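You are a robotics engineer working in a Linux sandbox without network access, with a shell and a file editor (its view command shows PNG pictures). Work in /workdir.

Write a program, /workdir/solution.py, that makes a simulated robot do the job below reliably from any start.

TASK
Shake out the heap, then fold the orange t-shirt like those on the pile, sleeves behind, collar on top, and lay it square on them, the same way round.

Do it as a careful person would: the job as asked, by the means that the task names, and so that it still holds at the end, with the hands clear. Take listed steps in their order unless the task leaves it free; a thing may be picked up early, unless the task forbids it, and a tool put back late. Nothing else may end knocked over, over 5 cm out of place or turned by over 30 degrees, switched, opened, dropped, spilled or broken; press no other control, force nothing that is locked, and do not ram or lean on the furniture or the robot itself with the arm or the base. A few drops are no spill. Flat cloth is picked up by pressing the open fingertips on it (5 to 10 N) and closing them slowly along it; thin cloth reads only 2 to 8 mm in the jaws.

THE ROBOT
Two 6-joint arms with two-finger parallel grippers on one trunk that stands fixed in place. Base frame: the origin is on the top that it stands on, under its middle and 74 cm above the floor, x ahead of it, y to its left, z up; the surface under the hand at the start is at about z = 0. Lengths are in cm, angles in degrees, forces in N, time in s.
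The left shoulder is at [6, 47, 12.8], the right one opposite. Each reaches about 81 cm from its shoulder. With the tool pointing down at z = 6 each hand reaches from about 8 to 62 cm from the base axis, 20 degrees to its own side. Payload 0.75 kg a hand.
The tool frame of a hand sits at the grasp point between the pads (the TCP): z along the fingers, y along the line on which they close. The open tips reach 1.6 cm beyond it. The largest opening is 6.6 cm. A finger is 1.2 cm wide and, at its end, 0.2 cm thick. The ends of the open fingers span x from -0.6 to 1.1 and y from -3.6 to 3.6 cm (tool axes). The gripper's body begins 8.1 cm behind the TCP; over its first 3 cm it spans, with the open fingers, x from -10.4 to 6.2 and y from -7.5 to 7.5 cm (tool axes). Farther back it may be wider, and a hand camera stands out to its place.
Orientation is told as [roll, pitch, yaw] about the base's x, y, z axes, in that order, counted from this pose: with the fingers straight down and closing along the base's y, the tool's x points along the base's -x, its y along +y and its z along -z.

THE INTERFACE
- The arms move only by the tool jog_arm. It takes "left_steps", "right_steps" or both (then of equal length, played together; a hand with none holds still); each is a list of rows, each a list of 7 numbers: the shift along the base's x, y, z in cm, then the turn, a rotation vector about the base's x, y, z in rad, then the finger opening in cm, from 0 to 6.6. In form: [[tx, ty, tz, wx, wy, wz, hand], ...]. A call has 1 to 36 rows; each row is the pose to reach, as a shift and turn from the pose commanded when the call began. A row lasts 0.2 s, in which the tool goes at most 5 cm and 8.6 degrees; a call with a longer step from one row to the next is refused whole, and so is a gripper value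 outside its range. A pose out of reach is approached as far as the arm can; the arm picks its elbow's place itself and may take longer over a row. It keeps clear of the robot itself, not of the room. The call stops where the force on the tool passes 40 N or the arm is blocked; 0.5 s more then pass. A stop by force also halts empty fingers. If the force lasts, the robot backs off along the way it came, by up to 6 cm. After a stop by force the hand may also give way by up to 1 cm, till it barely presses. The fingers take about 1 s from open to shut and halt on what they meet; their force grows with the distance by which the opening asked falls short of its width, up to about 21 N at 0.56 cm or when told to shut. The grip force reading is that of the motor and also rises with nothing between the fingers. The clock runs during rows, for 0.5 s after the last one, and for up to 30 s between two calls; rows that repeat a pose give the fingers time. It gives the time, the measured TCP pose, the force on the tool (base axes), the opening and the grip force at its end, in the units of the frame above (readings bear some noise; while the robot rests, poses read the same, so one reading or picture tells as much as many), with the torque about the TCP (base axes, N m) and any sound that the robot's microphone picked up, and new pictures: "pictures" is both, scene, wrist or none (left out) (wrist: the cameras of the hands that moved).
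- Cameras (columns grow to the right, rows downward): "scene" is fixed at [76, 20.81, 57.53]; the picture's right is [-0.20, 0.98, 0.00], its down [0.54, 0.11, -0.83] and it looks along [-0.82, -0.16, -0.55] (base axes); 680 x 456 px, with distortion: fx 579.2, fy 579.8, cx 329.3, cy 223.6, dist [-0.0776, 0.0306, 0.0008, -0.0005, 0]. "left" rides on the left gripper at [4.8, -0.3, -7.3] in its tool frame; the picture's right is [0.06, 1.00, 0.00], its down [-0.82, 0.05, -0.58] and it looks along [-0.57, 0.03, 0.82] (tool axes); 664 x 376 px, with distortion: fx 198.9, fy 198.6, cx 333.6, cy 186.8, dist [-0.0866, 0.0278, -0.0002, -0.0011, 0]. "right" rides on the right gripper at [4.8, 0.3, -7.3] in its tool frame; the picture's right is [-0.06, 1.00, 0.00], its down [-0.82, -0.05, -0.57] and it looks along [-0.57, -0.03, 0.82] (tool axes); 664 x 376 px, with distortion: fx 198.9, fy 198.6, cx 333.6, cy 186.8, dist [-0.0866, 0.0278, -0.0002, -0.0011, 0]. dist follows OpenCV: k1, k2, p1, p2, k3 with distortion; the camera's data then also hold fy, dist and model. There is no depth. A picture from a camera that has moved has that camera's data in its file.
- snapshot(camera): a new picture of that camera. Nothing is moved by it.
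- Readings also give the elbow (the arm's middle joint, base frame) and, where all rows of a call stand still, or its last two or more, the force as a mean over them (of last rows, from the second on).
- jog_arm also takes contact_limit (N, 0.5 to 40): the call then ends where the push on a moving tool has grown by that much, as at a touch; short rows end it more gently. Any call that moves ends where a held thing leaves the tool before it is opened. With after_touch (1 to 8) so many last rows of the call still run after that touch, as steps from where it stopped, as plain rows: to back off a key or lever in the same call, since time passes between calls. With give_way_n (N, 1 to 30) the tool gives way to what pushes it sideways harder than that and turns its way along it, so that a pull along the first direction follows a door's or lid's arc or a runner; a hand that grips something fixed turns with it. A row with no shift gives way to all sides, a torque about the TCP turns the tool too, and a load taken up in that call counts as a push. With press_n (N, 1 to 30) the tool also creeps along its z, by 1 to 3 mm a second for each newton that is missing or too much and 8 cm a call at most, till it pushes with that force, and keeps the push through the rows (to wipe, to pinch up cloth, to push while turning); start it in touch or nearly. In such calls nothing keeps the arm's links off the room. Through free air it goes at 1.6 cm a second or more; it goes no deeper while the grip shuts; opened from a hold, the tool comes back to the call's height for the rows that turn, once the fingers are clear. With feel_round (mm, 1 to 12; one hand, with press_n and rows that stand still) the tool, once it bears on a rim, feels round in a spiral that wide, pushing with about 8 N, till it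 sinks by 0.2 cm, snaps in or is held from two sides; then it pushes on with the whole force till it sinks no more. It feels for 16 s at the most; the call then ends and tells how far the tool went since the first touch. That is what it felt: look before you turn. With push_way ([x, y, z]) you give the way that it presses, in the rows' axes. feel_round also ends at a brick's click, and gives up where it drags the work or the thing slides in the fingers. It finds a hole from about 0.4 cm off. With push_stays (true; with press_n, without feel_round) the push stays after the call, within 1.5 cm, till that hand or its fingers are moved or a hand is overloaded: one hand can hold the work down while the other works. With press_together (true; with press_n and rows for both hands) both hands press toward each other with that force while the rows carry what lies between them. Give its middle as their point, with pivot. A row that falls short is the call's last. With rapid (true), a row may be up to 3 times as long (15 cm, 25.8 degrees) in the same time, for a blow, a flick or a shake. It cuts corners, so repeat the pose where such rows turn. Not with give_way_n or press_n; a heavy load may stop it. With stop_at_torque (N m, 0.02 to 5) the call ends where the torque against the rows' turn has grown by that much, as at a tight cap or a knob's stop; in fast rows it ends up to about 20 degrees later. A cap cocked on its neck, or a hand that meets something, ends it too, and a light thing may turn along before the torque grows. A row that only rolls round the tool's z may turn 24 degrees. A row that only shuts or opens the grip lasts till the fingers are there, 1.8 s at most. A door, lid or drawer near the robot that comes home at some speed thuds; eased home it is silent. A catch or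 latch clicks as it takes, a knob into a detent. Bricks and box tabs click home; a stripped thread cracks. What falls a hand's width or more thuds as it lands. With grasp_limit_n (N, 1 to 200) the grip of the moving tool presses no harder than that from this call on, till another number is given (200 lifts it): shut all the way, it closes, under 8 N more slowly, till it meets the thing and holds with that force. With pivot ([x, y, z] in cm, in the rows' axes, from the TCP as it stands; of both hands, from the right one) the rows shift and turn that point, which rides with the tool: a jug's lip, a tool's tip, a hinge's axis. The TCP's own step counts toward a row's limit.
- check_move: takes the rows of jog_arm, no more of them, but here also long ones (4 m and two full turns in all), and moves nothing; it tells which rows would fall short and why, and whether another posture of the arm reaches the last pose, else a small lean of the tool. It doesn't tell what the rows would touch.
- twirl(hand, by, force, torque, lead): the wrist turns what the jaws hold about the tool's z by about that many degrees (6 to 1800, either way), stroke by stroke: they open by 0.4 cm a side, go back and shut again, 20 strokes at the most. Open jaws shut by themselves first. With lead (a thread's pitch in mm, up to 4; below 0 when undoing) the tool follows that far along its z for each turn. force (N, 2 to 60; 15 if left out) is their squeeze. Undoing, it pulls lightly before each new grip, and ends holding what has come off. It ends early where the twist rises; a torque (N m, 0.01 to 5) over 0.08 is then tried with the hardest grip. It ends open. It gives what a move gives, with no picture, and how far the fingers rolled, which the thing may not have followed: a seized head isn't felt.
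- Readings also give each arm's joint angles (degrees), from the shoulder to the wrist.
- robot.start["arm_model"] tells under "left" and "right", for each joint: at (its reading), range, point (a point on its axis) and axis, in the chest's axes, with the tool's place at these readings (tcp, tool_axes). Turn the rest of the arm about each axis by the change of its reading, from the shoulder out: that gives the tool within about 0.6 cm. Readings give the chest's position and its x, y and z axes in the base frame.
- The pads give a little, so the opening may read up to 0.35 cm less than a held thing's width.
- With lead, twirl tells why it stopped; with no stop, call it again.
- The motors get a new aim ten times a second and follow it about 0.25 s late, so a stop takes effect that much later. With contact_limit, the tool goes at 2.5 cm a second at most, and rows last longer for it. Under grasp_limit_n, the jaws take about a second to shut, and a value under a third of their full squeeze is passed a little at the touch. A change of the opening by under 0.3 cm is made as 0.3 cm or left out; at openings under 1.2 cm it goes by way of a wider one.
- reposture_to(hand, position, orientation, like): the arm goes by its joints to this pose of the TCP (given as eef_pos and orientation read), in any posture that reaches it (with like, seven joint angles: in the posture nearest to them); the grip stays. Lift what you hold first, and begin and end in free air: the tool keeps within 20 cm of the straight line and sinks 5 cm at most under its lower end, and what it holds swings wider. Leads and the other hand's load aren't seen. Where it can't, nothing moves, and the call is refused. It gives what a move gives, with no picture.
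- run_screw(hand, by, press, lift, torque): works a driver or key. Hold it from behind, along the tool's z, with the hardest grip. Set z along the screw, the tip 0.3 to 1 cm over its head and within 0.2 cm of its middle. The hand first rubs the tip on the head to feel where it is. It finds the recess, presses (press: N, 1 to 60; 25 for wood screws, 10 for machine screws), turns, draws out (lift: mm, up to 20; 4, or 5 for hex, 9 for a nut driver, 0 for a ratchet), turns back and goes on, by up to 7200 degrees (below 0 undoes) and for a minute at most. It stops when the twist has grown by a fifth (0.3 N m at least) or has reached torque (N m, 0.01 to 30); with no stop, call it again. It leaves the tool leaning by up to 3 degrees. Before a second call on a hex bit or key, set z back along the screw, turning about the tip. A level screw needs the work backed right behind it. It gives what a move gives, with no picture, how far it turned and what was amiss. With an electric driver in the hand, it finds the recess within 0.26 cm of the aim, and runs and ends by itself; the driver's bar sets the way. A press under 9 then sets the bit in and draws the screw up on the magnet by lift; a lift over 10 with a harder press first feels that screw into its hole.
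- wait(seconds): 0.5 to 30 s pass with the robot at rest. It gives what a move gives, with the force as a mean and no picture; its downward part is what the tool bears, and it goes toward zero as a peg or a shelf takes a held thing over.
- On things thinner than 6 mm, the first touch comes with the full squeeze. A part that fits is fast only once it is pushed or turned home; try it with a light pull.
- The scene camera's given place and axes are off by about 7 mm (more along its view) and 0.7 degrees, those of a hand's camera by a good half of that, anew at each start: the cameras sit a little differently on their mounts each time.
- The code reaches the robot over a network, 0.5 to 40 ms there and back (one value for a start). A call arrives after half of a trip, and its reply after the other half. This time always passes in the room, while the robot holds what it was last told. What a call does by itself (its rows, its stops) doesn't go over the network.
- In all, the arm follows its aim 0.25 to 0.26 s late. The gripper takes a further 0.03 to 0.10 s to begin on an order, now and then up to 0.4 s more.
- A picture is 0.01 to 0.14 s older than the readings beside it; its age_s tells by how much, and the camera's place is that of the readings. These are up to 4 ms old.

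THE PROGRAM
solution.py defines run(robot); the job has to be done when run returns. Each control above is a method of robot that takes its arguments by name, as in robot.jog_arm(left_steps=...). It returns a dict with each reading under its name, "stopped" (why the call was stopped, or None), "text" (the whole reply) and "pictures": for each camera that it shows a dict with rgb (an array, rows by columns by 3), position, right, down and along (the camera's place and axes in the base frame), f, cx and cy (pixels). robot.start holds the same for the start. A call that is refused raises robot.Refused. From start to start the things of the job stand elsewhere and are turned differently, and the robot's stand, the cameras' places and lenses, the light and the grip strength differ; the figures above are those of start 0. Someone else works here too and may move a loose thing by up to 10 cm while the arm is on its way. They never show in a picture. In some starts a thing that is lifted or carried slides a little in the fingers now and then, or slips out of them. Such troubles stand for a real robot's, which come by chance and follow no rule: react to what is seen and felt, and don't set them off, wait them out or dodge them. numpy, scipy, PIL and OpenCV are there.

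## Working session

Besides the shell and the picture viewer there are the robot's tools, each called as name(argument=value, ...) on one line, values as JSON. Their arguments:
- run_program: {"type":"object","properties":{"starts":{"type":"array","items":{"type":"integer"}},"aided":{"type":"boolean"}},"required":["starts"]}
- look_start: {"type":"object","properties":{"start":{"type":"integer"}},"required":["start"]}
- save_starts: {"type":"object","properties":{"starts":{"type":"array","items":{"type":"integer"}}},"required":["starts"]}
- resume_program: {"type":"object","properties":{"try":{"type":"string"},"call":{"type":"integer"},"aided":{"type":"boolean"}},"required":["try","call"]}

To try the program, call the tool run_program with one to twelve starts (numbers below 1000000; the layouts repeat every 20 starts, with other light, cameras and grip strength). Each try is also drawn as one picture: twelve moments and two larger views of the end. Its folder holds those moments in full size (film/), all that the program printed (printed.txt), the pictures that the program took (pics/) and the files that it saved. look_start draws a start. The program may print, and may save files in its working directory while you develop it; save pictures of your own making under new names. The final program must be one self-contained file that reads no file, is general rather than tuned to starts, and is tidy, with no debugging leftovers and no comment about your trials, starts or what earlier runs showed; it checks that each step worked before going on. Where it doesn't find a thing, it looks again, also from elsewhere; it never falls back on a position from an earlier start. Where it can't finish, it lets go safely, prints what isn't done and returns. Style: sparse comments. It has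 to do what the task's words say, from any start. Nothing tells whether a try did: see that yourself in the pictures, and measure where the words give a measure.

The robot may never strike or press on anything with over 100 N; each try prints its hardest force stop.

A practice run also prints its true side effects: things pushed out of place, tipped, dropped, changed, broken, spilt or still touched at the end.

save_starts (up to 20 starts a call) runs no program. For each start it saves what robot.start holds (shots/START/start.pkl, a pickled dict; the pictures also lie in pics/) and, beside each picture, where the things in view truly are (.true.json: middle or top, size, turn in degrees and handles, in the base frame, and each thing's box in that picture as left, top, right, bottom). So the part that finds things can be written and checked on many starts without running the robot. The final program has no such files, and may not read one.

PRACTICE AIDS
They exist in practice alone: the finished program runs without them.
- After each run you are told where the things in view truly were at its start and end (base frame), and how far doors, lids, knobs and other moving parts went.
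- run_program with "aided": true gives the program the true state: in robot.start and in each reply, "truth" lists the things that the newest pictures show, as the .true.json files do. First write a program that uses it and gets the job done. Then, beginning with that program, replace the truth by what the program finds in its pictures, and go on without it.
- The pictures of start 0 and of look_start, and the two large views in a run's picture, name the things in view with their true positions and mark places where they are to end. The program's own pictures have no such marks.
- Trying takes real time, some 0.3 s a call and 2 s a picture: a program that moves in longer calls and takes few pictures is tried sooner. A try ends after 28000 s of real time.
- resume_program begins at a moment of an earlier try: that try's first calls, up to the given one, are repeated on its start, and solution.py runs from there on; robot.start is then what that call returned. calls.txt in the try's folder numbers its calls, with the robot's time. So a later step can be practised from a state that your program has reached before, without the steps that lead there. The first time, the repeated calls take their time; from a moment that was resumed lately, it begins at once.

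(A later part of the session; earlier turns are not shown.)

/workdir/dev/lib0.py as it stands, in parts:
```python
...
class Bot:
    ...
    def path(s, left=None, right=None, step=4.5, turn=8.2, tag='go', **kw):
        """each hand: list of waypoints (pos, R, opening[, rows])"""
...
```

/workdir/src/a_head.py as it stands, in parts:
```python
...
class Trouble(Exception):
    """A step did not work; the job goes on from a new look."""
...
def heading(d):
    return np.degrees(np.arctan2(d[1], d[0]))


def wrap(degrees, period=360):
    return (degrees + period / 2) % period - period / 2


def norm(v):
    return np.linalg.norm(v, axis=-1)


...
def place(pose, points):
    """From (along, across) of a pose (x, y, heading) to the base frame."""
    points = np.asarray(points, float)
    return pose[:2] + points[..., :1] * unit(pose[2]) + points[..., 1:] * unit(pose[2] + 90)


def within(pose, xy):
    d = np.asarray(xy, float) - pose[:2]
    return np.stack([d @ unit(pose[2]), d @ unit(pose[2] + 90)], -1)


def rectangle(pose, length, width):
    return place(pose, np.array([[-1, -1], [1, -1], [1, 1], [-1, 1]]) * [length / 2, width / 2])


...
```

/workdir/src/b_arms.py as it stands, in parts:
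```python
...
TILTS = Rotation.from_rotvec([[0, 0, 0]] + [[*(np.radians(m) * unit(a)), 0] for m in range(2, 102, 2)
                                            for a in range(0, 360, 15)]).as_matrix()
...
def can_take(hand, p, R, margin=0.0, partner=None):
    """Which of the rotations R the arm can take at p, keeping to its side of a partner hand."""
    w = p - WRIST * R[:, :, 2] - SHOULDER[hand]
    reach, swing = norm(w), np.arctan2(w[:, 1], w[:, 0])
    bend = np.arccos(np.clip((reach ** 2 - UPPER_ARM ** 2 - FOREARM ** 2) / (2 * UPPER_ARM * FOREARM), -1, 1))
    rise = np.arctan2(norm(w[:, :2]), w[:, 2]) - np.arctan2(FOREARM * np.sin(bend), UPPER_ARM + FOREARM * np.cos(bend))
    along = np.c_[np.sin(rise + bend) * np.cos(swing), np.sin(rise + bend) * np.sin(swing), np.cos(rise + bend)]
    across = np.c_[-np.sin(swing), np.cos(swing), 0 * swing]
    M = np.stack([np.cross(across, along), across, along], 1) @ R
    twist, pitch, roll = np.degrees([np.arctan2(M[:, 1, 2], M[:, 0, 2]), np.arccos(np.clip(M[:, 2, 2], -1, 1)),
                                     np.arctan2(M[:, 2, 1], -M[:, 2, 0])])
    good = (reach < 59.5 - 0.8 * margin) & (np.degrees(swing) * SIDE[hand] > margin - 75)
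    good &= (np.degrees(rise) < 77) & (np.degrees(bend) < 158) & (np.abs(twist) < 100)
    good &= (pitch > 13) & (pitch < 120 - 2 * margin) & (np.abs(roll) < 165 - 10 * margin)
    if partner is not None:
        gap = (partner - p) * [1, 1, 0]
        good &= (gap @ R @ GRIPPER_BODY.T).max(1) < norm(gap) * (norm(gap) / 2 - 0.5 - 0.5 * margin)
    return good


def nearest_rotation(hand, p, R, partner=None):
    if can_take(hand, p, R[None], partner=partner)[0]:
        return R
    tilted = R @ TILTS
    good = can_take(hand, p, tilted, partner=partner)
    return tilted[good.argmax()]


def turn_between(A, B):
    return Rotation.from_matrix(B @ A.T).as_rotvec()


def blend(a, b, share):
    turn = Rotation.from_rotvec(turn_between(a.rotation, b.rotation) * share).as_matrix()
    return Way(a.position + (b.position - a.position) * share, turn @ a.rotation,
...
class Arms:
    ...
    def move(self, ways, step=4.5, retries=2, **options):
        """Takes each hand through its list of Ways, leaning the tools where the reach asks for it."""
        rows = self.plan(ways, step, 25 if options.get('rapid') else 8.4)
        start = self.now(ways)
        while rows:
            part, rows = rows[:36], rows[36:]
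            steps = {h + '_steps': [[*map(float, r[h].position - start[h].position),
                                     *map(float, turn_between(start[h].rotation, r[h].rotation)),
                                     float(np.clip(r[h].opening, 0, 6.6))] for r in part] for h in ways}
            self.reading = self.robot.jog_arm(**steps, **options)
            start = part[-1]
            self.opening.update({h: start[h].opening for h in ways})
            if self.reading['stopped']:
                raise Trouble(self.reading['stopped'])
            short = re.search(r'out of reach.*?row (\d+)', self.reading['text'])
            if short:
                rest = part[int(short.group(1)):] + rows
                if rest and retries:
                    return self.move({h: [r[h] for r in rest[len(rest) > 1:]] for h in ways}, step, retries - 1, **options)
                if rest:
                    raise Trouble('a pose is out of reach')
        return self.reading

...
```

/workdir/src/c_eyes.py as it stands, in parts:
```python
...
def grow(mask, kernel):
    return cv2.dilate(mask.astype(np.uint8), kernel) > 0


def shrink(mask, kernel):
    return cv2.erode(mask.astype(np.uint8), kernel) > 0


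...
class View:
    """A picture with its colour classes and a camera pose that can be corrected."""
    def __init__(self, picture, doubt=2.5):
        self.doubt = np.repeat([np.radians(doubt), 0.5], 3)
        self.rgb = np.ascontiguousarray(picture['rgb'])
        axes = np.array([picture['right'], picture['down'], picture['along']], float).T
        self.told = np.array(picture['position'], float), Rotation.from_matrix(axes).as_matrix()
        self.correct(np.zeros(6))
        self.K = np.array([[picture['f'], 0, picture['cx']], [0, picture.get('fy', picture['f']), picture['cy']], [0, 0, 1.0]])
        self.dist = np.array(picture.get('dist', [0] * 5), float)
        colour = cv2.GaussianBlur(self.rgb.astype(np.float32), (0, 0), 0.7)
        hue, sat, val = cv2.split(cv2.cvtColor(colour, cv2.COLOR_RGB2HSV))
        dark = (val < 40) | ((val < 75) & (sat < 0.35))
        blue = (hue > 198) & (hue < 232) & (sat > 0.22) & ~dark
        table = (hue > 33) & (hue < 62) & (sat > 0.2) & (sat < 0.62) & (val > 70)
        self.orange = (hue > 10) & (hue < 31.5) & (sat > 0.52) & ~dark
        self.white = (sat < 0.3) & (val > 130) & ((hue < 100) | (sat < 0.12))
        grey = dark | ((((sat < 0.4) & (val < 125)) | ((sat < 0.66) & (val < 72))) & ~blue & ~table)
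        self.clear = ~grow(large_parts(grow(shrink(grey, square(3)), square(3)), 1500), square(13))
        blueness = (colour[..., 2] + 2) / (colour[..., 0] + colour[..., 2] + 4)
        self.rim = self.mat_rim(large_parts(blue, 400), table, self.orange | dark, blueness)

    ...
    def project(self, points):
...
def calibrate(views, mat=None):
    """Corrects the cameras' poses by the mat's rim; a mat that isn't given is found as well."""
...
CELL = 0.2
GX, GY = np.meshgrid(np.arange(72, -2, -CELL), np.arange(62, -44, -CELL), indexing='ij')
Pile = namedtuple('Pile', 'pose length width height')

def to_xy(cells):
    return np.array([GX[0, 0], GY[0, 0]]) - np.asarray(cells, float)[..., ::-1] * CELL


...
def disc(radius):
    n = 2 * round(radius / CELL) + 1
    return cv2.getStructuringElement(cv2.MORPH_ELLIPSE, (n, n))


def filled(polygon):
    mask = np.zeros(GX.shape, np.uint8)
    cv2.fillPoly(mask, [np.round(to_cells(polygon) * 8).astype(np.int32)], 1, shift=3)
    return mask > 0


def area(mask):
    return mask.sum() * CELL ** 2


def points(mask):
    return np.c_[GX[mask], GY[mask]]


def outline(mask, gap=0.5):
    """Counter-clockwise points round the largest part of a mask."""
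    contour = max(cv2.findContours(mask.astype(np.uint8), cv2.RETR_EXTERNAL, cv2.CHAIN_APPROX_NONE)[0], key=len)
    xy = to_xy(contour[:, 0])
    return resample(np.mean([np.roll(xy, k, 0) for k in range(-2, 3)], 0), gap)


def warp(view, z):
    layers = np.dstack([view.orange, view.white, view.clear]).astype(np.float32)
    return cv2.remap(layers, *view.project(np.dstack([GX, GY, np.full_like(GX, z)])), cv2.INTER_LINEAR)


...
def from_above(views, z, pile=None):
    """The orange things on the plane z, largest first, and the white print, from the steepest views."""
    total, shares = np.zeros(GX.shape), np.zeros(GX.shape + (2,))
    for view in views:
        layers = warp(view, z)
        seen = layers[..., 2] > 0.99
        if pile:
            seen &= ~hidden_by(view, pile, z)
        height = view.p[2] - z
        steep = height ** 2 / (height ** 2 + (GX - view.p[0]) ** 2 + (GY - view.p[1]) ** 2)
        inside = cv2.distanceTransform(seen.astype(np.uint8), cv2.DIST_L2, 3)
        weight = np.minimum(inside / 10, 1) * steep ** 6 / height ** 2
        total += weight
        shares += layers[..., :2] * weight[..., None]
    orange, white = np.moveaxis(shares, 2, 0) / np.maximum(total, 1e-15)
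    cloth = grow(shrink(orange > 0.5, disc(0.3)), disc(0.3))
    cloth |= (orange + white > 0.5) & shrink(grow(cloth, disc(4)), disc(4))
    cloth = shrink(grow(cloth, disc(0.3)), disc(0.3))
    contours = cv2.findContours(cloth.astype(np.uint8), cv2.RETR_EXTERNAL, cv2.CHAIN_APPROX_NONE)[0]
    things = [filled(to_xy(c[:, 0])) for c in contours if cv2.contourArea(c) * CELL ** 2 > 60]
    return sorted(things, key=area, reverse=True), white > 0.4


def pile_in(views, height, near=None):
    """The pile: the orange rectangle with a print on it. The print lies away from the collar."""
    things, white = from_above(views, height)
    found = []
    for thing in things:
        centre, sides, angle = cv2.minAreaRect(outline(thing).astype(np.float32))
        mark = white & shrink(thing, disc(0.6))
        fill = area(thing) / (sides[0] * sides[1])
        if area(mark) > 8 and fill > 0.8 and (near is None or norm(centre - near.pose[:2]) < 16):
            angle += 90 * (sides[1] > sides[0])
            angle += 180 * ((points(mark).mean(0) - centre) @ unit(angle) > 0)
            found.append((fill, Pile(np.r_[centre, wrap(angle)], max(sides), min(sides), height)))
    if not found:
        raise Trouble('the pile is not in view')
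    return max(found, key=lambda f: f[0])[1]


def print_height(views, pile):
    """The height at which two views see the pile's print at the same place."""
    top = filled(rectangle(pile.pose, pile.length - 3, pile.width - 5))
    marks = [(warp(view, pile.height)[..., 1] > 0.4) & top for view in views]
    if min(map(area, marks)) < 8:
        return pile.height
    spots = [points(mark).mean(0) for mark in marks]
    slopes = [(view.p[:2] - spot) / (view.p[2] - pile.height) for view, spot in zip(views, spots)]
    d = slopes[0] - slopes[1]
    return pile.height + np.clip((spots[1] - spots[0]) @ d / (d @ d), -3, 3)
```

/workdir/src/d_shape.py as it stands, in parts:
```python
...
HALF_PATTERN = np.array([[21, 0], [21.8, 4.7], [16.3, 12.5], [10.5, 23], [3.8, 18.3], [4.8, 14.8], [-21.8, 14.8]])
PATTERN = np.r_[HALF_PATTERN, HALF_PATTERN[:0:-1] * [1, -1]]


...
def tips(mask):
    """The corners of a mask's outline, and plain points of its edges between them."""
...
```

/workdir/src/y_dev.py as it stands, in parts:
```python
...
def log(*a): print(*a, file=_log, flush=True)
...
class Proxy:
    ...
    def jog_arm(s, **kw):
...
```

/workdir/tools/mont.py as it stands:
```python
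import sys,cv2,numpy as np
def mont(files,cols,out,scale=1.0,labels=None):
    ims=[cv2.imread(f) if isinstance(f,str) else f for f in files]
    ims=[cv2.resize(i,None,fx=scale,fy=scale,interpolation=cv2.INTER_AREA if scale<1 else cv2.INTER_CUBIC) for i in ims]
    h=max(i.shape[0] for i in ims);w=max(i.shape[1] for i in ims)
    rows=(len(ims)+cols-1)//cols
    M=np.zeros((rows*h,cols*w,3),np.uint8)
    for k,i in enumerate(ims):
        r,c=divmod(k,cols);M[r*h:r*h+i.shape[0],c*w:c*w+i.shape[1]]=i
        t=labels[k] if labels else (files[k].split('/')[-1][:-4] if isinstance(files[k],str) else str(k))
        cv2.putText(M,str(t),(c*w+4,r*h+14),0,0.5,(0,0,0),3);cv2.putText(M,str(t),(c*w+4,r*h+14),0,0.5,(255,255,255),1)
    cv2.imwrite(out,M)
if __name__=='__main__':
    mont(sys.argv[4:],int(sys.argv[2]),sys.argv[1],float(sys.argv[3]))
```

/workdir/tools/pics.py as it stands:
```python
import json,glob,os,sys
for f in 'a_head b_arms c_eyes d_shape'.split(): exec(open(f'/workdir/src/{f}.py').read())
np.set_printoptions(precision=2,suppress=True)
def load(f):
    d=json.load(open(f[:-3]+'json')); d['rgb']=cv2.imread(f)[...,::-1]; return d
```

View /workdir/v/a.png

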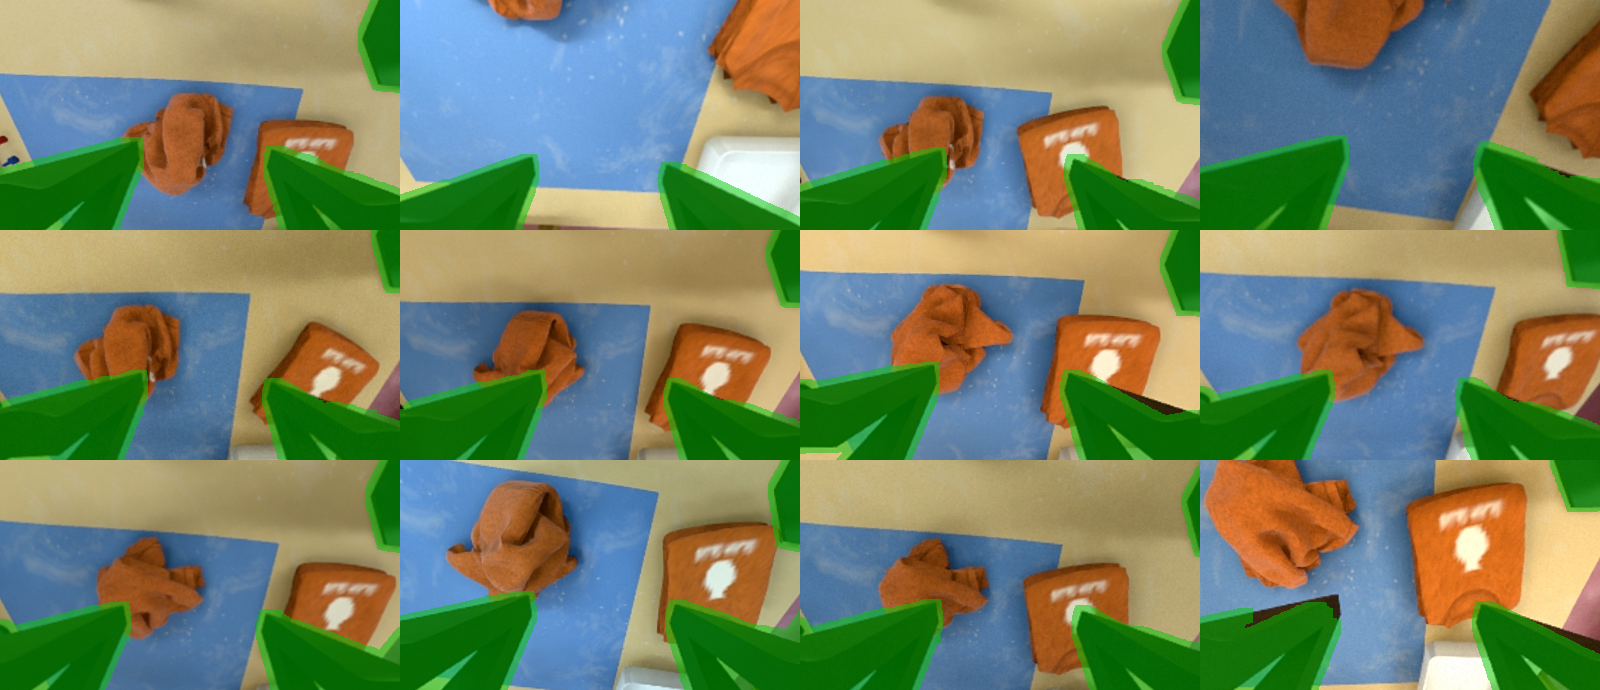

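```bash
cd /workdir && python3 - <<'E'
p='src/c_eyes.py'; s=open(p).read()
s=s.replace("grey = dark | ((((sat < 0.4) & (val < 125)) | ((sat < 0.66) & (val < 72))) & ~blue & ~table)","grey = dark | (((val < 56) | ((sat < 0.66) & (val < 72)) | ((sat < 0.4) & (val < 125))) & ~blue & ~table)")
s=s.replace("Pile = namedtuple('Pile', 'pose length width height')","Block = namedtuple('Block', 'pose length width height')")
a=s.index("def pile_in("); b=s.index("def print_height")
s=s[:a]+'''def block_round(mask, angle, height):
    """The least rectangle round a mask, headed as near to the given angle as can be."""
    centre, sides, found = cv2.minAreaRect(outline(mask).astype(np.float32))
    turned = angle + wrap(found - angle, 90)
    length, width = sides if abs(wrap(turned - found, 180)) < 45 else sides[::-1]
    return Block(np.r_[centre, wrap(turned)], length, width, height)


def fill_of(mask, block):
    return area(mask) / (block.length * block.width)


def pile_in(views, height):
    """The pile: the orange rectangle with a print on it. The print lies away from the collar."""
    things, white = from_above(views, height)
    found = []
    for thing in things:
        for core in parts(shrink(thing, disc(4))):
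            top = thing & grow(core, disc(5.5))
            mark = white & shrink(top, disc(0.6))
            if area(mark) > 8 and area(top) < 680:
                block = block_round(top, heading(points(top).mean(0) - points(mark).mean(0)), height)
                found.append((fill_of(top, block), block))
    fill, pile = max(found, key=lambda f: f[0], default=(0, None))
    if fill < 0.78:
        raise Trouble('the pile is not in view')
    return pile


'''+s[b:]
s=s.replace('''    contours = cv2.findContours(cloth.astype(np.uint8), cv2.RETR_EXTERNAL, cv2.CHAIN_APPROX_NONE)[0]
    things = [filled(to_xy(c[:, 0])) for c in contours if cv2.contourArea(c) * CELL ** 2 > 60]
    return sorted(things, key=area, reverse=True), white > 0.4
''','''    return parts(cloth), white > 0.4
''')
s=s.replace('''def warp(view, z):''','''def parts(mask):
    """The larger parts of a mask with their holes filled, largest first."""
    contours = cv2.findContours(mask.astype(np.uint8), cv2.RETR_EXTERNAL, cv2.CHAIN_APPROX_NONE)[0]
    found = [filled(to_xy(c[:, 0])) for c in contours if cv2.contourArea(c) * CELL ** 2 > 50]
    return sorted(found, key=area, reverse=True)


def warp(view, z):''')
s=s.replace("The orange things on the plane z, largest first, and the white print, from the steepest views.","The orange things on the plane z and the white print, from the steepest views.")
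open(p,'w').write(s)

p='src/b_arms.py'; s=open(p).read()
a=s.index("def nearest_rotation"); b=s.index("def turn_between")
s=s[:a]+'''def nearest_rotation(hand, p, R, partner=None):
    """R, leant as little as lets the arm reach p with room to spare; more is spared up high."""
    spare = np.clip((p[2] - 8) / 8, 0, 2.6)
    if can_take(hand, p, R[None], spare, partner)[0]:
        return R
    tilted = R @ TILTS
    for margin in (spare, spare / 2, 0):
        good = can_take(hand, p, tilted, margin, partner)
        if good.any():
            return tilted[good.argmax()]
    raise Trouble('a pose is out of reach')


'''+s[b:]
s=s.replace("norm(gap) * (norm(gap) / 2 - 0.5 - 0.5 * margin)","norm(gap) * (norm(gap) / 2 - 0.5 - 0.5 * min(margin, 1))")
s=s.replace("            self.reading = self.robot.jog_arm(**steps, **options)\n","""            try:
                self.reading = self.robot.jog_arm(**steps, **options)
            except self.robot.Refused as refusal:
                raise Trouble(str(refusal))
""")
open(p,'w').write(s)

p='src/d_shape.py'; s=open(p).read()
s=s.replace('''PATTERN = np.r_[HALF_PATTERN, HALF_PATTERN[:0:-1] * [1, -1]]
''','''# What must be covered before folding: the sleeves' ends and the hem's corners may be turned in.
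HALF_CORE = np.array([[19, 0], [20, 4.7], [15.2, 11.5], [11, 14.5], [4, 13], [-16, 13], [-19.5, 9]])
PATTERN, CORE = (np.r_[half, half[:0:-1] * [1, -1]] for half in (HALF_PATTERN, HALF_CORE))
''')
s+='''def flaws(mask, pose):
    """The area that a shirt lying flat in this pose would cover and doesn't, and the area where none should be."""
    return area(filled(place(pose, CORE)) & ~mask), area(mask & ~grow(filled(place(pose, PATTERN)), disc(2.5)))


def hems(mask):
    """Pairs of corners that could be those of the hem, each with the way in to the body; the likeliest first."""
    found, rim, pairs = [tip for tip in tips(mask) if tip.angle < 138], outline(mask), []
    for a in found:
        for b in found:
            length = norm(b.point - a.point)
            if not 22.5 < length < 32:
                continue
            pose = np.r_[(a.point + b.point) / 2, heading(b.point - a.point) + 90]
            q = within(pose, rim)
            body = filled(rectangle(np.r_[place(pose, [12, 0]), pose[2]], 20, length - 3))
            cover = area(body & mask) / area(body)
            beside = np.abs(q[q[:, 0] < 15, 1]).max() - length / 2
            if cover > 0.92 and q[:, 0].min() > -3.5 and q[:, 0].max() > 32 and beside < 6:
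                pairs.append((abs(length - 29) + beside - q[:, 0].min(), a.point, b.point, pose[2]))
    return [pair[1:] for pair in sorted(pairs, key=lambda pair: pair[0])]


def extent(mask, pose, axis, where):
    """The least and the greatest reach of a mask along one axis of a pose, at a place on the other axis."""
    q = within(pose, points(mask))
    line = q[np.abs(q[:, 1 - axis] - where) < 0.8, axis]
    if not len(line):
        raise Trouble('the shirt does not lie as it should')
    return np.percentile(line, [0.5, 99.5])


'''
open(p,'w').write(s)
E
cat > /tmp/f.py <<'E'
exec(open('tools/pics.py').read())
import pickle
for f in sorted(glob.glob('runs/029*/o*.pkl')):
    D=pickle.load(open(f,'rb')); m=D['mask']
    if area(m)<700: continue
    H=np.array(D['truth']['own_corners'])[:2,:2] if D['truth'] else None
    hs=hems(m)
    print(f[14:-4],'%.2f %4.0f'%(D['score'],area(m)),'flaws %3.0f %3.0f'%flaws(m,D['pose']),'ang %4.0f'%D['pose'][2],[(round(norm(a-b)),round(min(max(norm(H[0]-a),norm(H[1]-b)),max(norm(H[0]-b),norm(H[1]-a))),1)) for a,b,_ in hs])
for d in sorted(glob.glob('runs/029*')):
    V=[View(load(f)) for f in sorted(glob.glob(d+'/pics/00[1-4]_*.png'))]+[View(load(d+'/pics/000_scene.png'),.5)]
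    mat=calibrate(V); P=pile_in(V[:-1],4); W=[View(load(f)) for f in sorted(glob.glob(d+'/pics/00[56]_*.png'))]; calibrate(W,mat); h=print_height(W,P); Q=pile_in(W[:1],h)
    print(d[14:],P.pose,Q.pose,np.array(Q[1:]),[l for l in open(d+'/log.txt') if 'PILE' in l][0].split('true')[1].strip())
E
python3 /tmp/f.py 2>&1 | sed 's/np.float64//g'
```

```text
0/o042 0.29  702 flaws 440   4 ang   99 []
1/o042 0.58 1135 flaws 163   0 ang  -79 [(30, (1.6)), (30, (29.3))]
1/o055 0.65 1254 flaws   2   0 ang  179 [(32, (28.7)), (25, (3.2))]
1/o067 0.68 1249 flaws  31   0 ang -180 [(30, (0.9))]
1/o079 0.63 1212 flaws  44   0 ang  179 [(30, (1.1))]
1/o091 0.60 1175 flaws  90   0 ang  179 [(31, (0.7)), (29, (30.6))]
13/o029 0.42  904 flaws 312   1 ang  -39 []
13/o042 0.47 1143 flaws  82   0 ang  -66 [(31, (29.2))]
13/o054 0.47 1075 flaws 115   0 ang  -71 []
13/o067 0.58 1162 flaws  50   0 ang -157 [(29, (33.5))]
13/o080 0.51 1203 flaws  66   0 ang  -10 [(31, (30.4)), (27, (32.3))]
13/o093 0.65 1228 flaws  91   0 ang -176 [(27, (2.7))]
2/o030 0.43  776 flaws 392   0 ang  155 []
2/o042 0.61 1220 flaws 105   0 ang   85 [(31, (0.9))]
2/o055 0.65 1235 flaws  10   0 ang   -1 [(27, (1.5))]
3/o030 0.33  903 flaws 303   7 ang   85 []
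3/o043 0.48 1000 flaws 237   0 ang   76 [(27, (26.2))]
3/o056 0.67 1306 flaws   0   0 ang   80 [(27, (3.0))]
3/o068 0.58 1218 flaws  60   0 ang   75 [(30, (3.7))]
3/o080 0.56 1126 flaws 120   0 ang  178 [(30, (0.9)), (31, (34.4)), (29, (29.4))]
3/o094 0.58 1242 flaws  15   0 ang  177 [(29, (1.2))]
4/o057 0.40  971 flaws 184   0 ang  -73 [(26, (0.9)), (32, (32.5))]
4/o069 0.63 1320 flaws   8   3 ang  -74 [(29, (0.9)), (31, (31.9)), (32, (31.9))]
4/o082 0.55 1223 flaws  15   0 ang    1 [(29, (2.8))]
5/o029 0.30  790 flaws 368   1 ang  -49 []
5/o041 0.59 1291 flaws  24   6 ang  -69 [(26, (4.2))]
5/o049 0.45 1059 flaws 167   0 ang  -65 [(28, (2.8)), (28, (27.6))]
5/o062 0.51 1122 flaws 101   0 ang  -73 [(28, (27.9)), (26, (4.3))]
5/o075 0.48 1112 flaws 102   0 ang  -75 [(29, (28.9))]
5/o088 0.31  918 flaws 201   0 ang   55 []
6/o038 0.57 1171 flaws 130   2 ang   79 [(28, (0.9))]
6/o051 0.40 1089 flaws  60   0 ang   -9 [(26, (2.8))]
6/o063 0.45 1080 flaws  57   0 ang    3 [(24, (42.7))]
6/o076 0.45 1040 flaws 119   0 ang   -4 []
6/o089 0.39  948 flaws 299   4 ang   80 [(29, (38.2))]
7/o036 0.32  842 flaws 301   0 ang   48 []
7/o049 0.78 1405 flaws   1   0 ang   73 [(30, (1.0)), (32, (31.7))]
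7/o061 0.58 1172 flaws  87   0 ang  174 [(26, (1.8))]
7/o073 0.71 1301 flaws   0   0 ang  179 [(31, (0.9))]
7/o085 0.64 1279 flaws  33   0 ang  175 [(31, (1.2))]
8/o030 0.32  709 flaws 441  12 ang -164 []
8/o042 0.32  805 flaws 337   0 ang   53 [(30, (7.0))]
9/o055 0.33  948 flaws 337  11 ang   73 []
9/o067 0.40 1040 flaws 100   0 ang   16 [(29, (23.3)), (32, (32.7)), (24, (6.6))]
9/o074 0.39 1053 flaws  91   0 ang   12 [(29, (23.6)), (31, (31.5)), (24, (6.6))]
9/o086 0.34  996 flaws 120   0 ang -167 []
0 [33.64 31.78  4.58] [33.73 32.83  4.63] [22.26 17.9   3.73] ([34.8, 32.9, 3.1], 5.0)
Traceback (most recent call last):
  File "/tmp/f.py", line 11, in <module>
    mat=calibrate(V); P=pile_in(V[:-1],4); W=[View(load(f)) for f in sorted(glob.glob(d+'/pics/00[56]_*.png'))]; calibrate(W,mat); h=print_height(W,P); Q=pile_in(W[:1],h)
                                                                                                                                     ~~~~~~~~~~~~^^^^^
  File "<string>", line 241, in print_height
IndexError: list index out of range
```

```bash
cd /workdir && cat > /tmp/f.py <<'E'
exec(open('tools/pics.py').read())
sys.path[:0]=['tools']
from mont import mont
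ims=[]
for d in sorted(glob.glob('runs/029*')):
    fs=sorted(glob.glob(d+'/pics/*_left.png')+glob.glob(d+'/pics/*_right.png'))[2:]
    V=[View(load(f)) for f in fs[:6]]+[View(load(d+'/pics/000_scene.png'),.5)]
    mat=calibrate(V); P=pile_in(V[:-1],4); W=[View(load(f)) for f in fs[6:8]]; calibrate(W,mat); h=print_height(W,P); Q=pile_in(W[:1],h)
    tr=eval([l for l in open(d+'/log.txt') if 'PILE' in l][0].split('true')[1].strip())
    T=np.r_[tr[0][:2],tr[1]]
    print(d[14:],mat[:3],P.pose-T,Q.pose-T,np.array(Q[1:]),pile_in(W[1:],h).pose-T, W[0].p-W[0].told[0])
    im=W[0].rgb[...,::-1].copy(); im=cv2.resize(im,None,fx=3,fy=3,interpolation=cv2.INTER_CUBIC)
    u,v=W[0].project(np.c_[rectangle(T,22.9,18.9),np.full(4,4.2)]); cv2.polylines(im,[(np.c_[u,v]*3+1).astype(np.int32)],True,(0,255,0))
    ims.append(im[40:520,800:1200])
mont(ims,4,'v/a.png',1,['']*12)
E
python3 /tmp/f.py
```

```text
Traceback (most recent call last):
  File "/tmp/f.py", line 11, in <module>
    print(d[14:],mat[:3],P.pose-T,Q.pose-T,np.array(Q[1:]),pile_in(W[1:],h).pose-T, W[0].p-W[0].told[0])
                                                           ~~~~~~~^^^^^^^^^
  File "<string>", line 229, in pile_in
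Trouble: the pile is not in view
```

View /workdir/v/a.png

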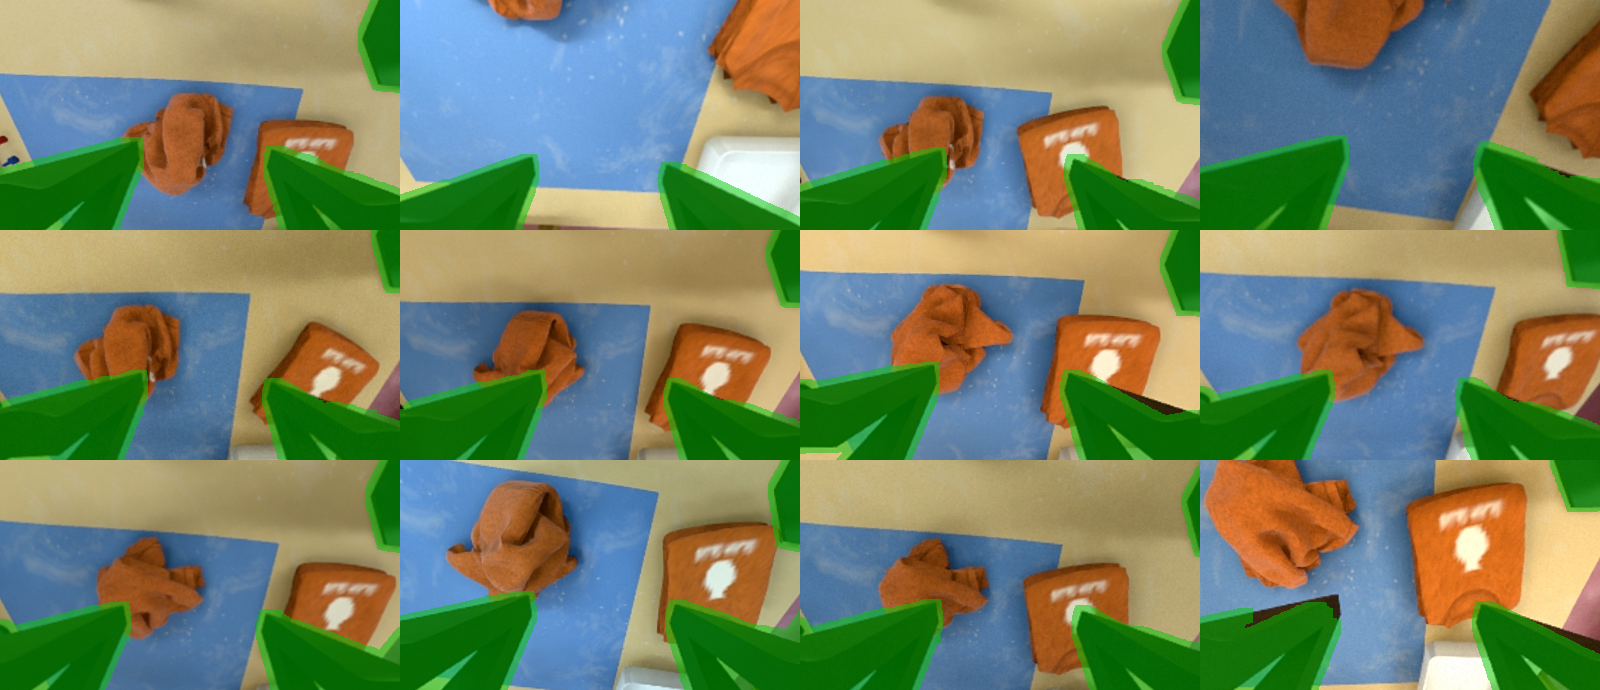

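```bash
cd /workdir && sed -i 's/,pile_in(W\[1:\],h).pose-T//' /tmp/f.py && python3 /tmp/f.py
```

```text
0 [42.12  2.34  0.29] [-0.91 -1.05 -0.78] [-0.85 -0.04 -1.51] [21.91 18.14  3.73] [-0.16 -0.07  0.21]
1 [37.52  2.69 -0.23] [-0.12  0.58  0.32] [-0.09  0.81 -0.05] [22.39 18.51  3.68] [-0.39  0.56  0.25]
12 [41.78 -7.81 -0.8 ] [-0.55 -0.72 -2.42] [-0.43 -0.05 -1.54] [22.21 17.97  3.57] [-0.54  0.46  0.4 ]
13 [41.49  2.91 -0.82] [-0.54  0.66 -2.66] [-0.49  0.9  -1.26] [22.41 19.    3.36] [ 0.29  0.03 -0.01]
2 [42.43 -7.62  0.45] [-1.37 -0.57  0.14] [-1.02 -0.01  1.22] [21.97 18.52  3.52] [-0.06  0.05 -0.03]
3 [41.79 -7.49 -0.18] [-0.82 -0.63 -0.85] [-0.79  0.07  0.48] [22.4  18.62  3.56] [-0.27  0.21  0.47]
4 [37.11 -2.81  0.19] [-0.57 -0.95 -1.43] [-0.63 -0.38  0.94] [22.57 18.36  3.4 ] [-0.14 -0.    0.42]
5 [41.74  2.56 -0.15] [-0.96 -0.41  0.31] [-1.11  0.12  0.06] [21.73 18.02  3.93] [ 0.11  0.28 -0.1 ]
6 [41.97 -2.74 -0.31] [-0.68 -0.3  -0.44] [-0.61 -0.08 -0.89] [22.17 18.36  3.71] [ 0.15 -0.01 -0.11]
7 [36.87 -7.23 -0.33] [-2.37 -0.33 -2.11] [-0.6   0.56  0.57] [22.22 18.12  3.6 ] [0.27 0.1  0.02]
8 [42.2  -7.13 -0.27] [-0.62 -0.02 -1.09] [-0.37  0.53  0.2 ] [22.3  18.06  3.67] [ 0.11  0.15 -0.06]
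9 [31.8  -7.45  0.33] [-1.05 -0.57 -0.69] [-1.12 -0.02  0.75] [22.3  18.05  3.58] [ 0.7   0.44 -0.32]
```

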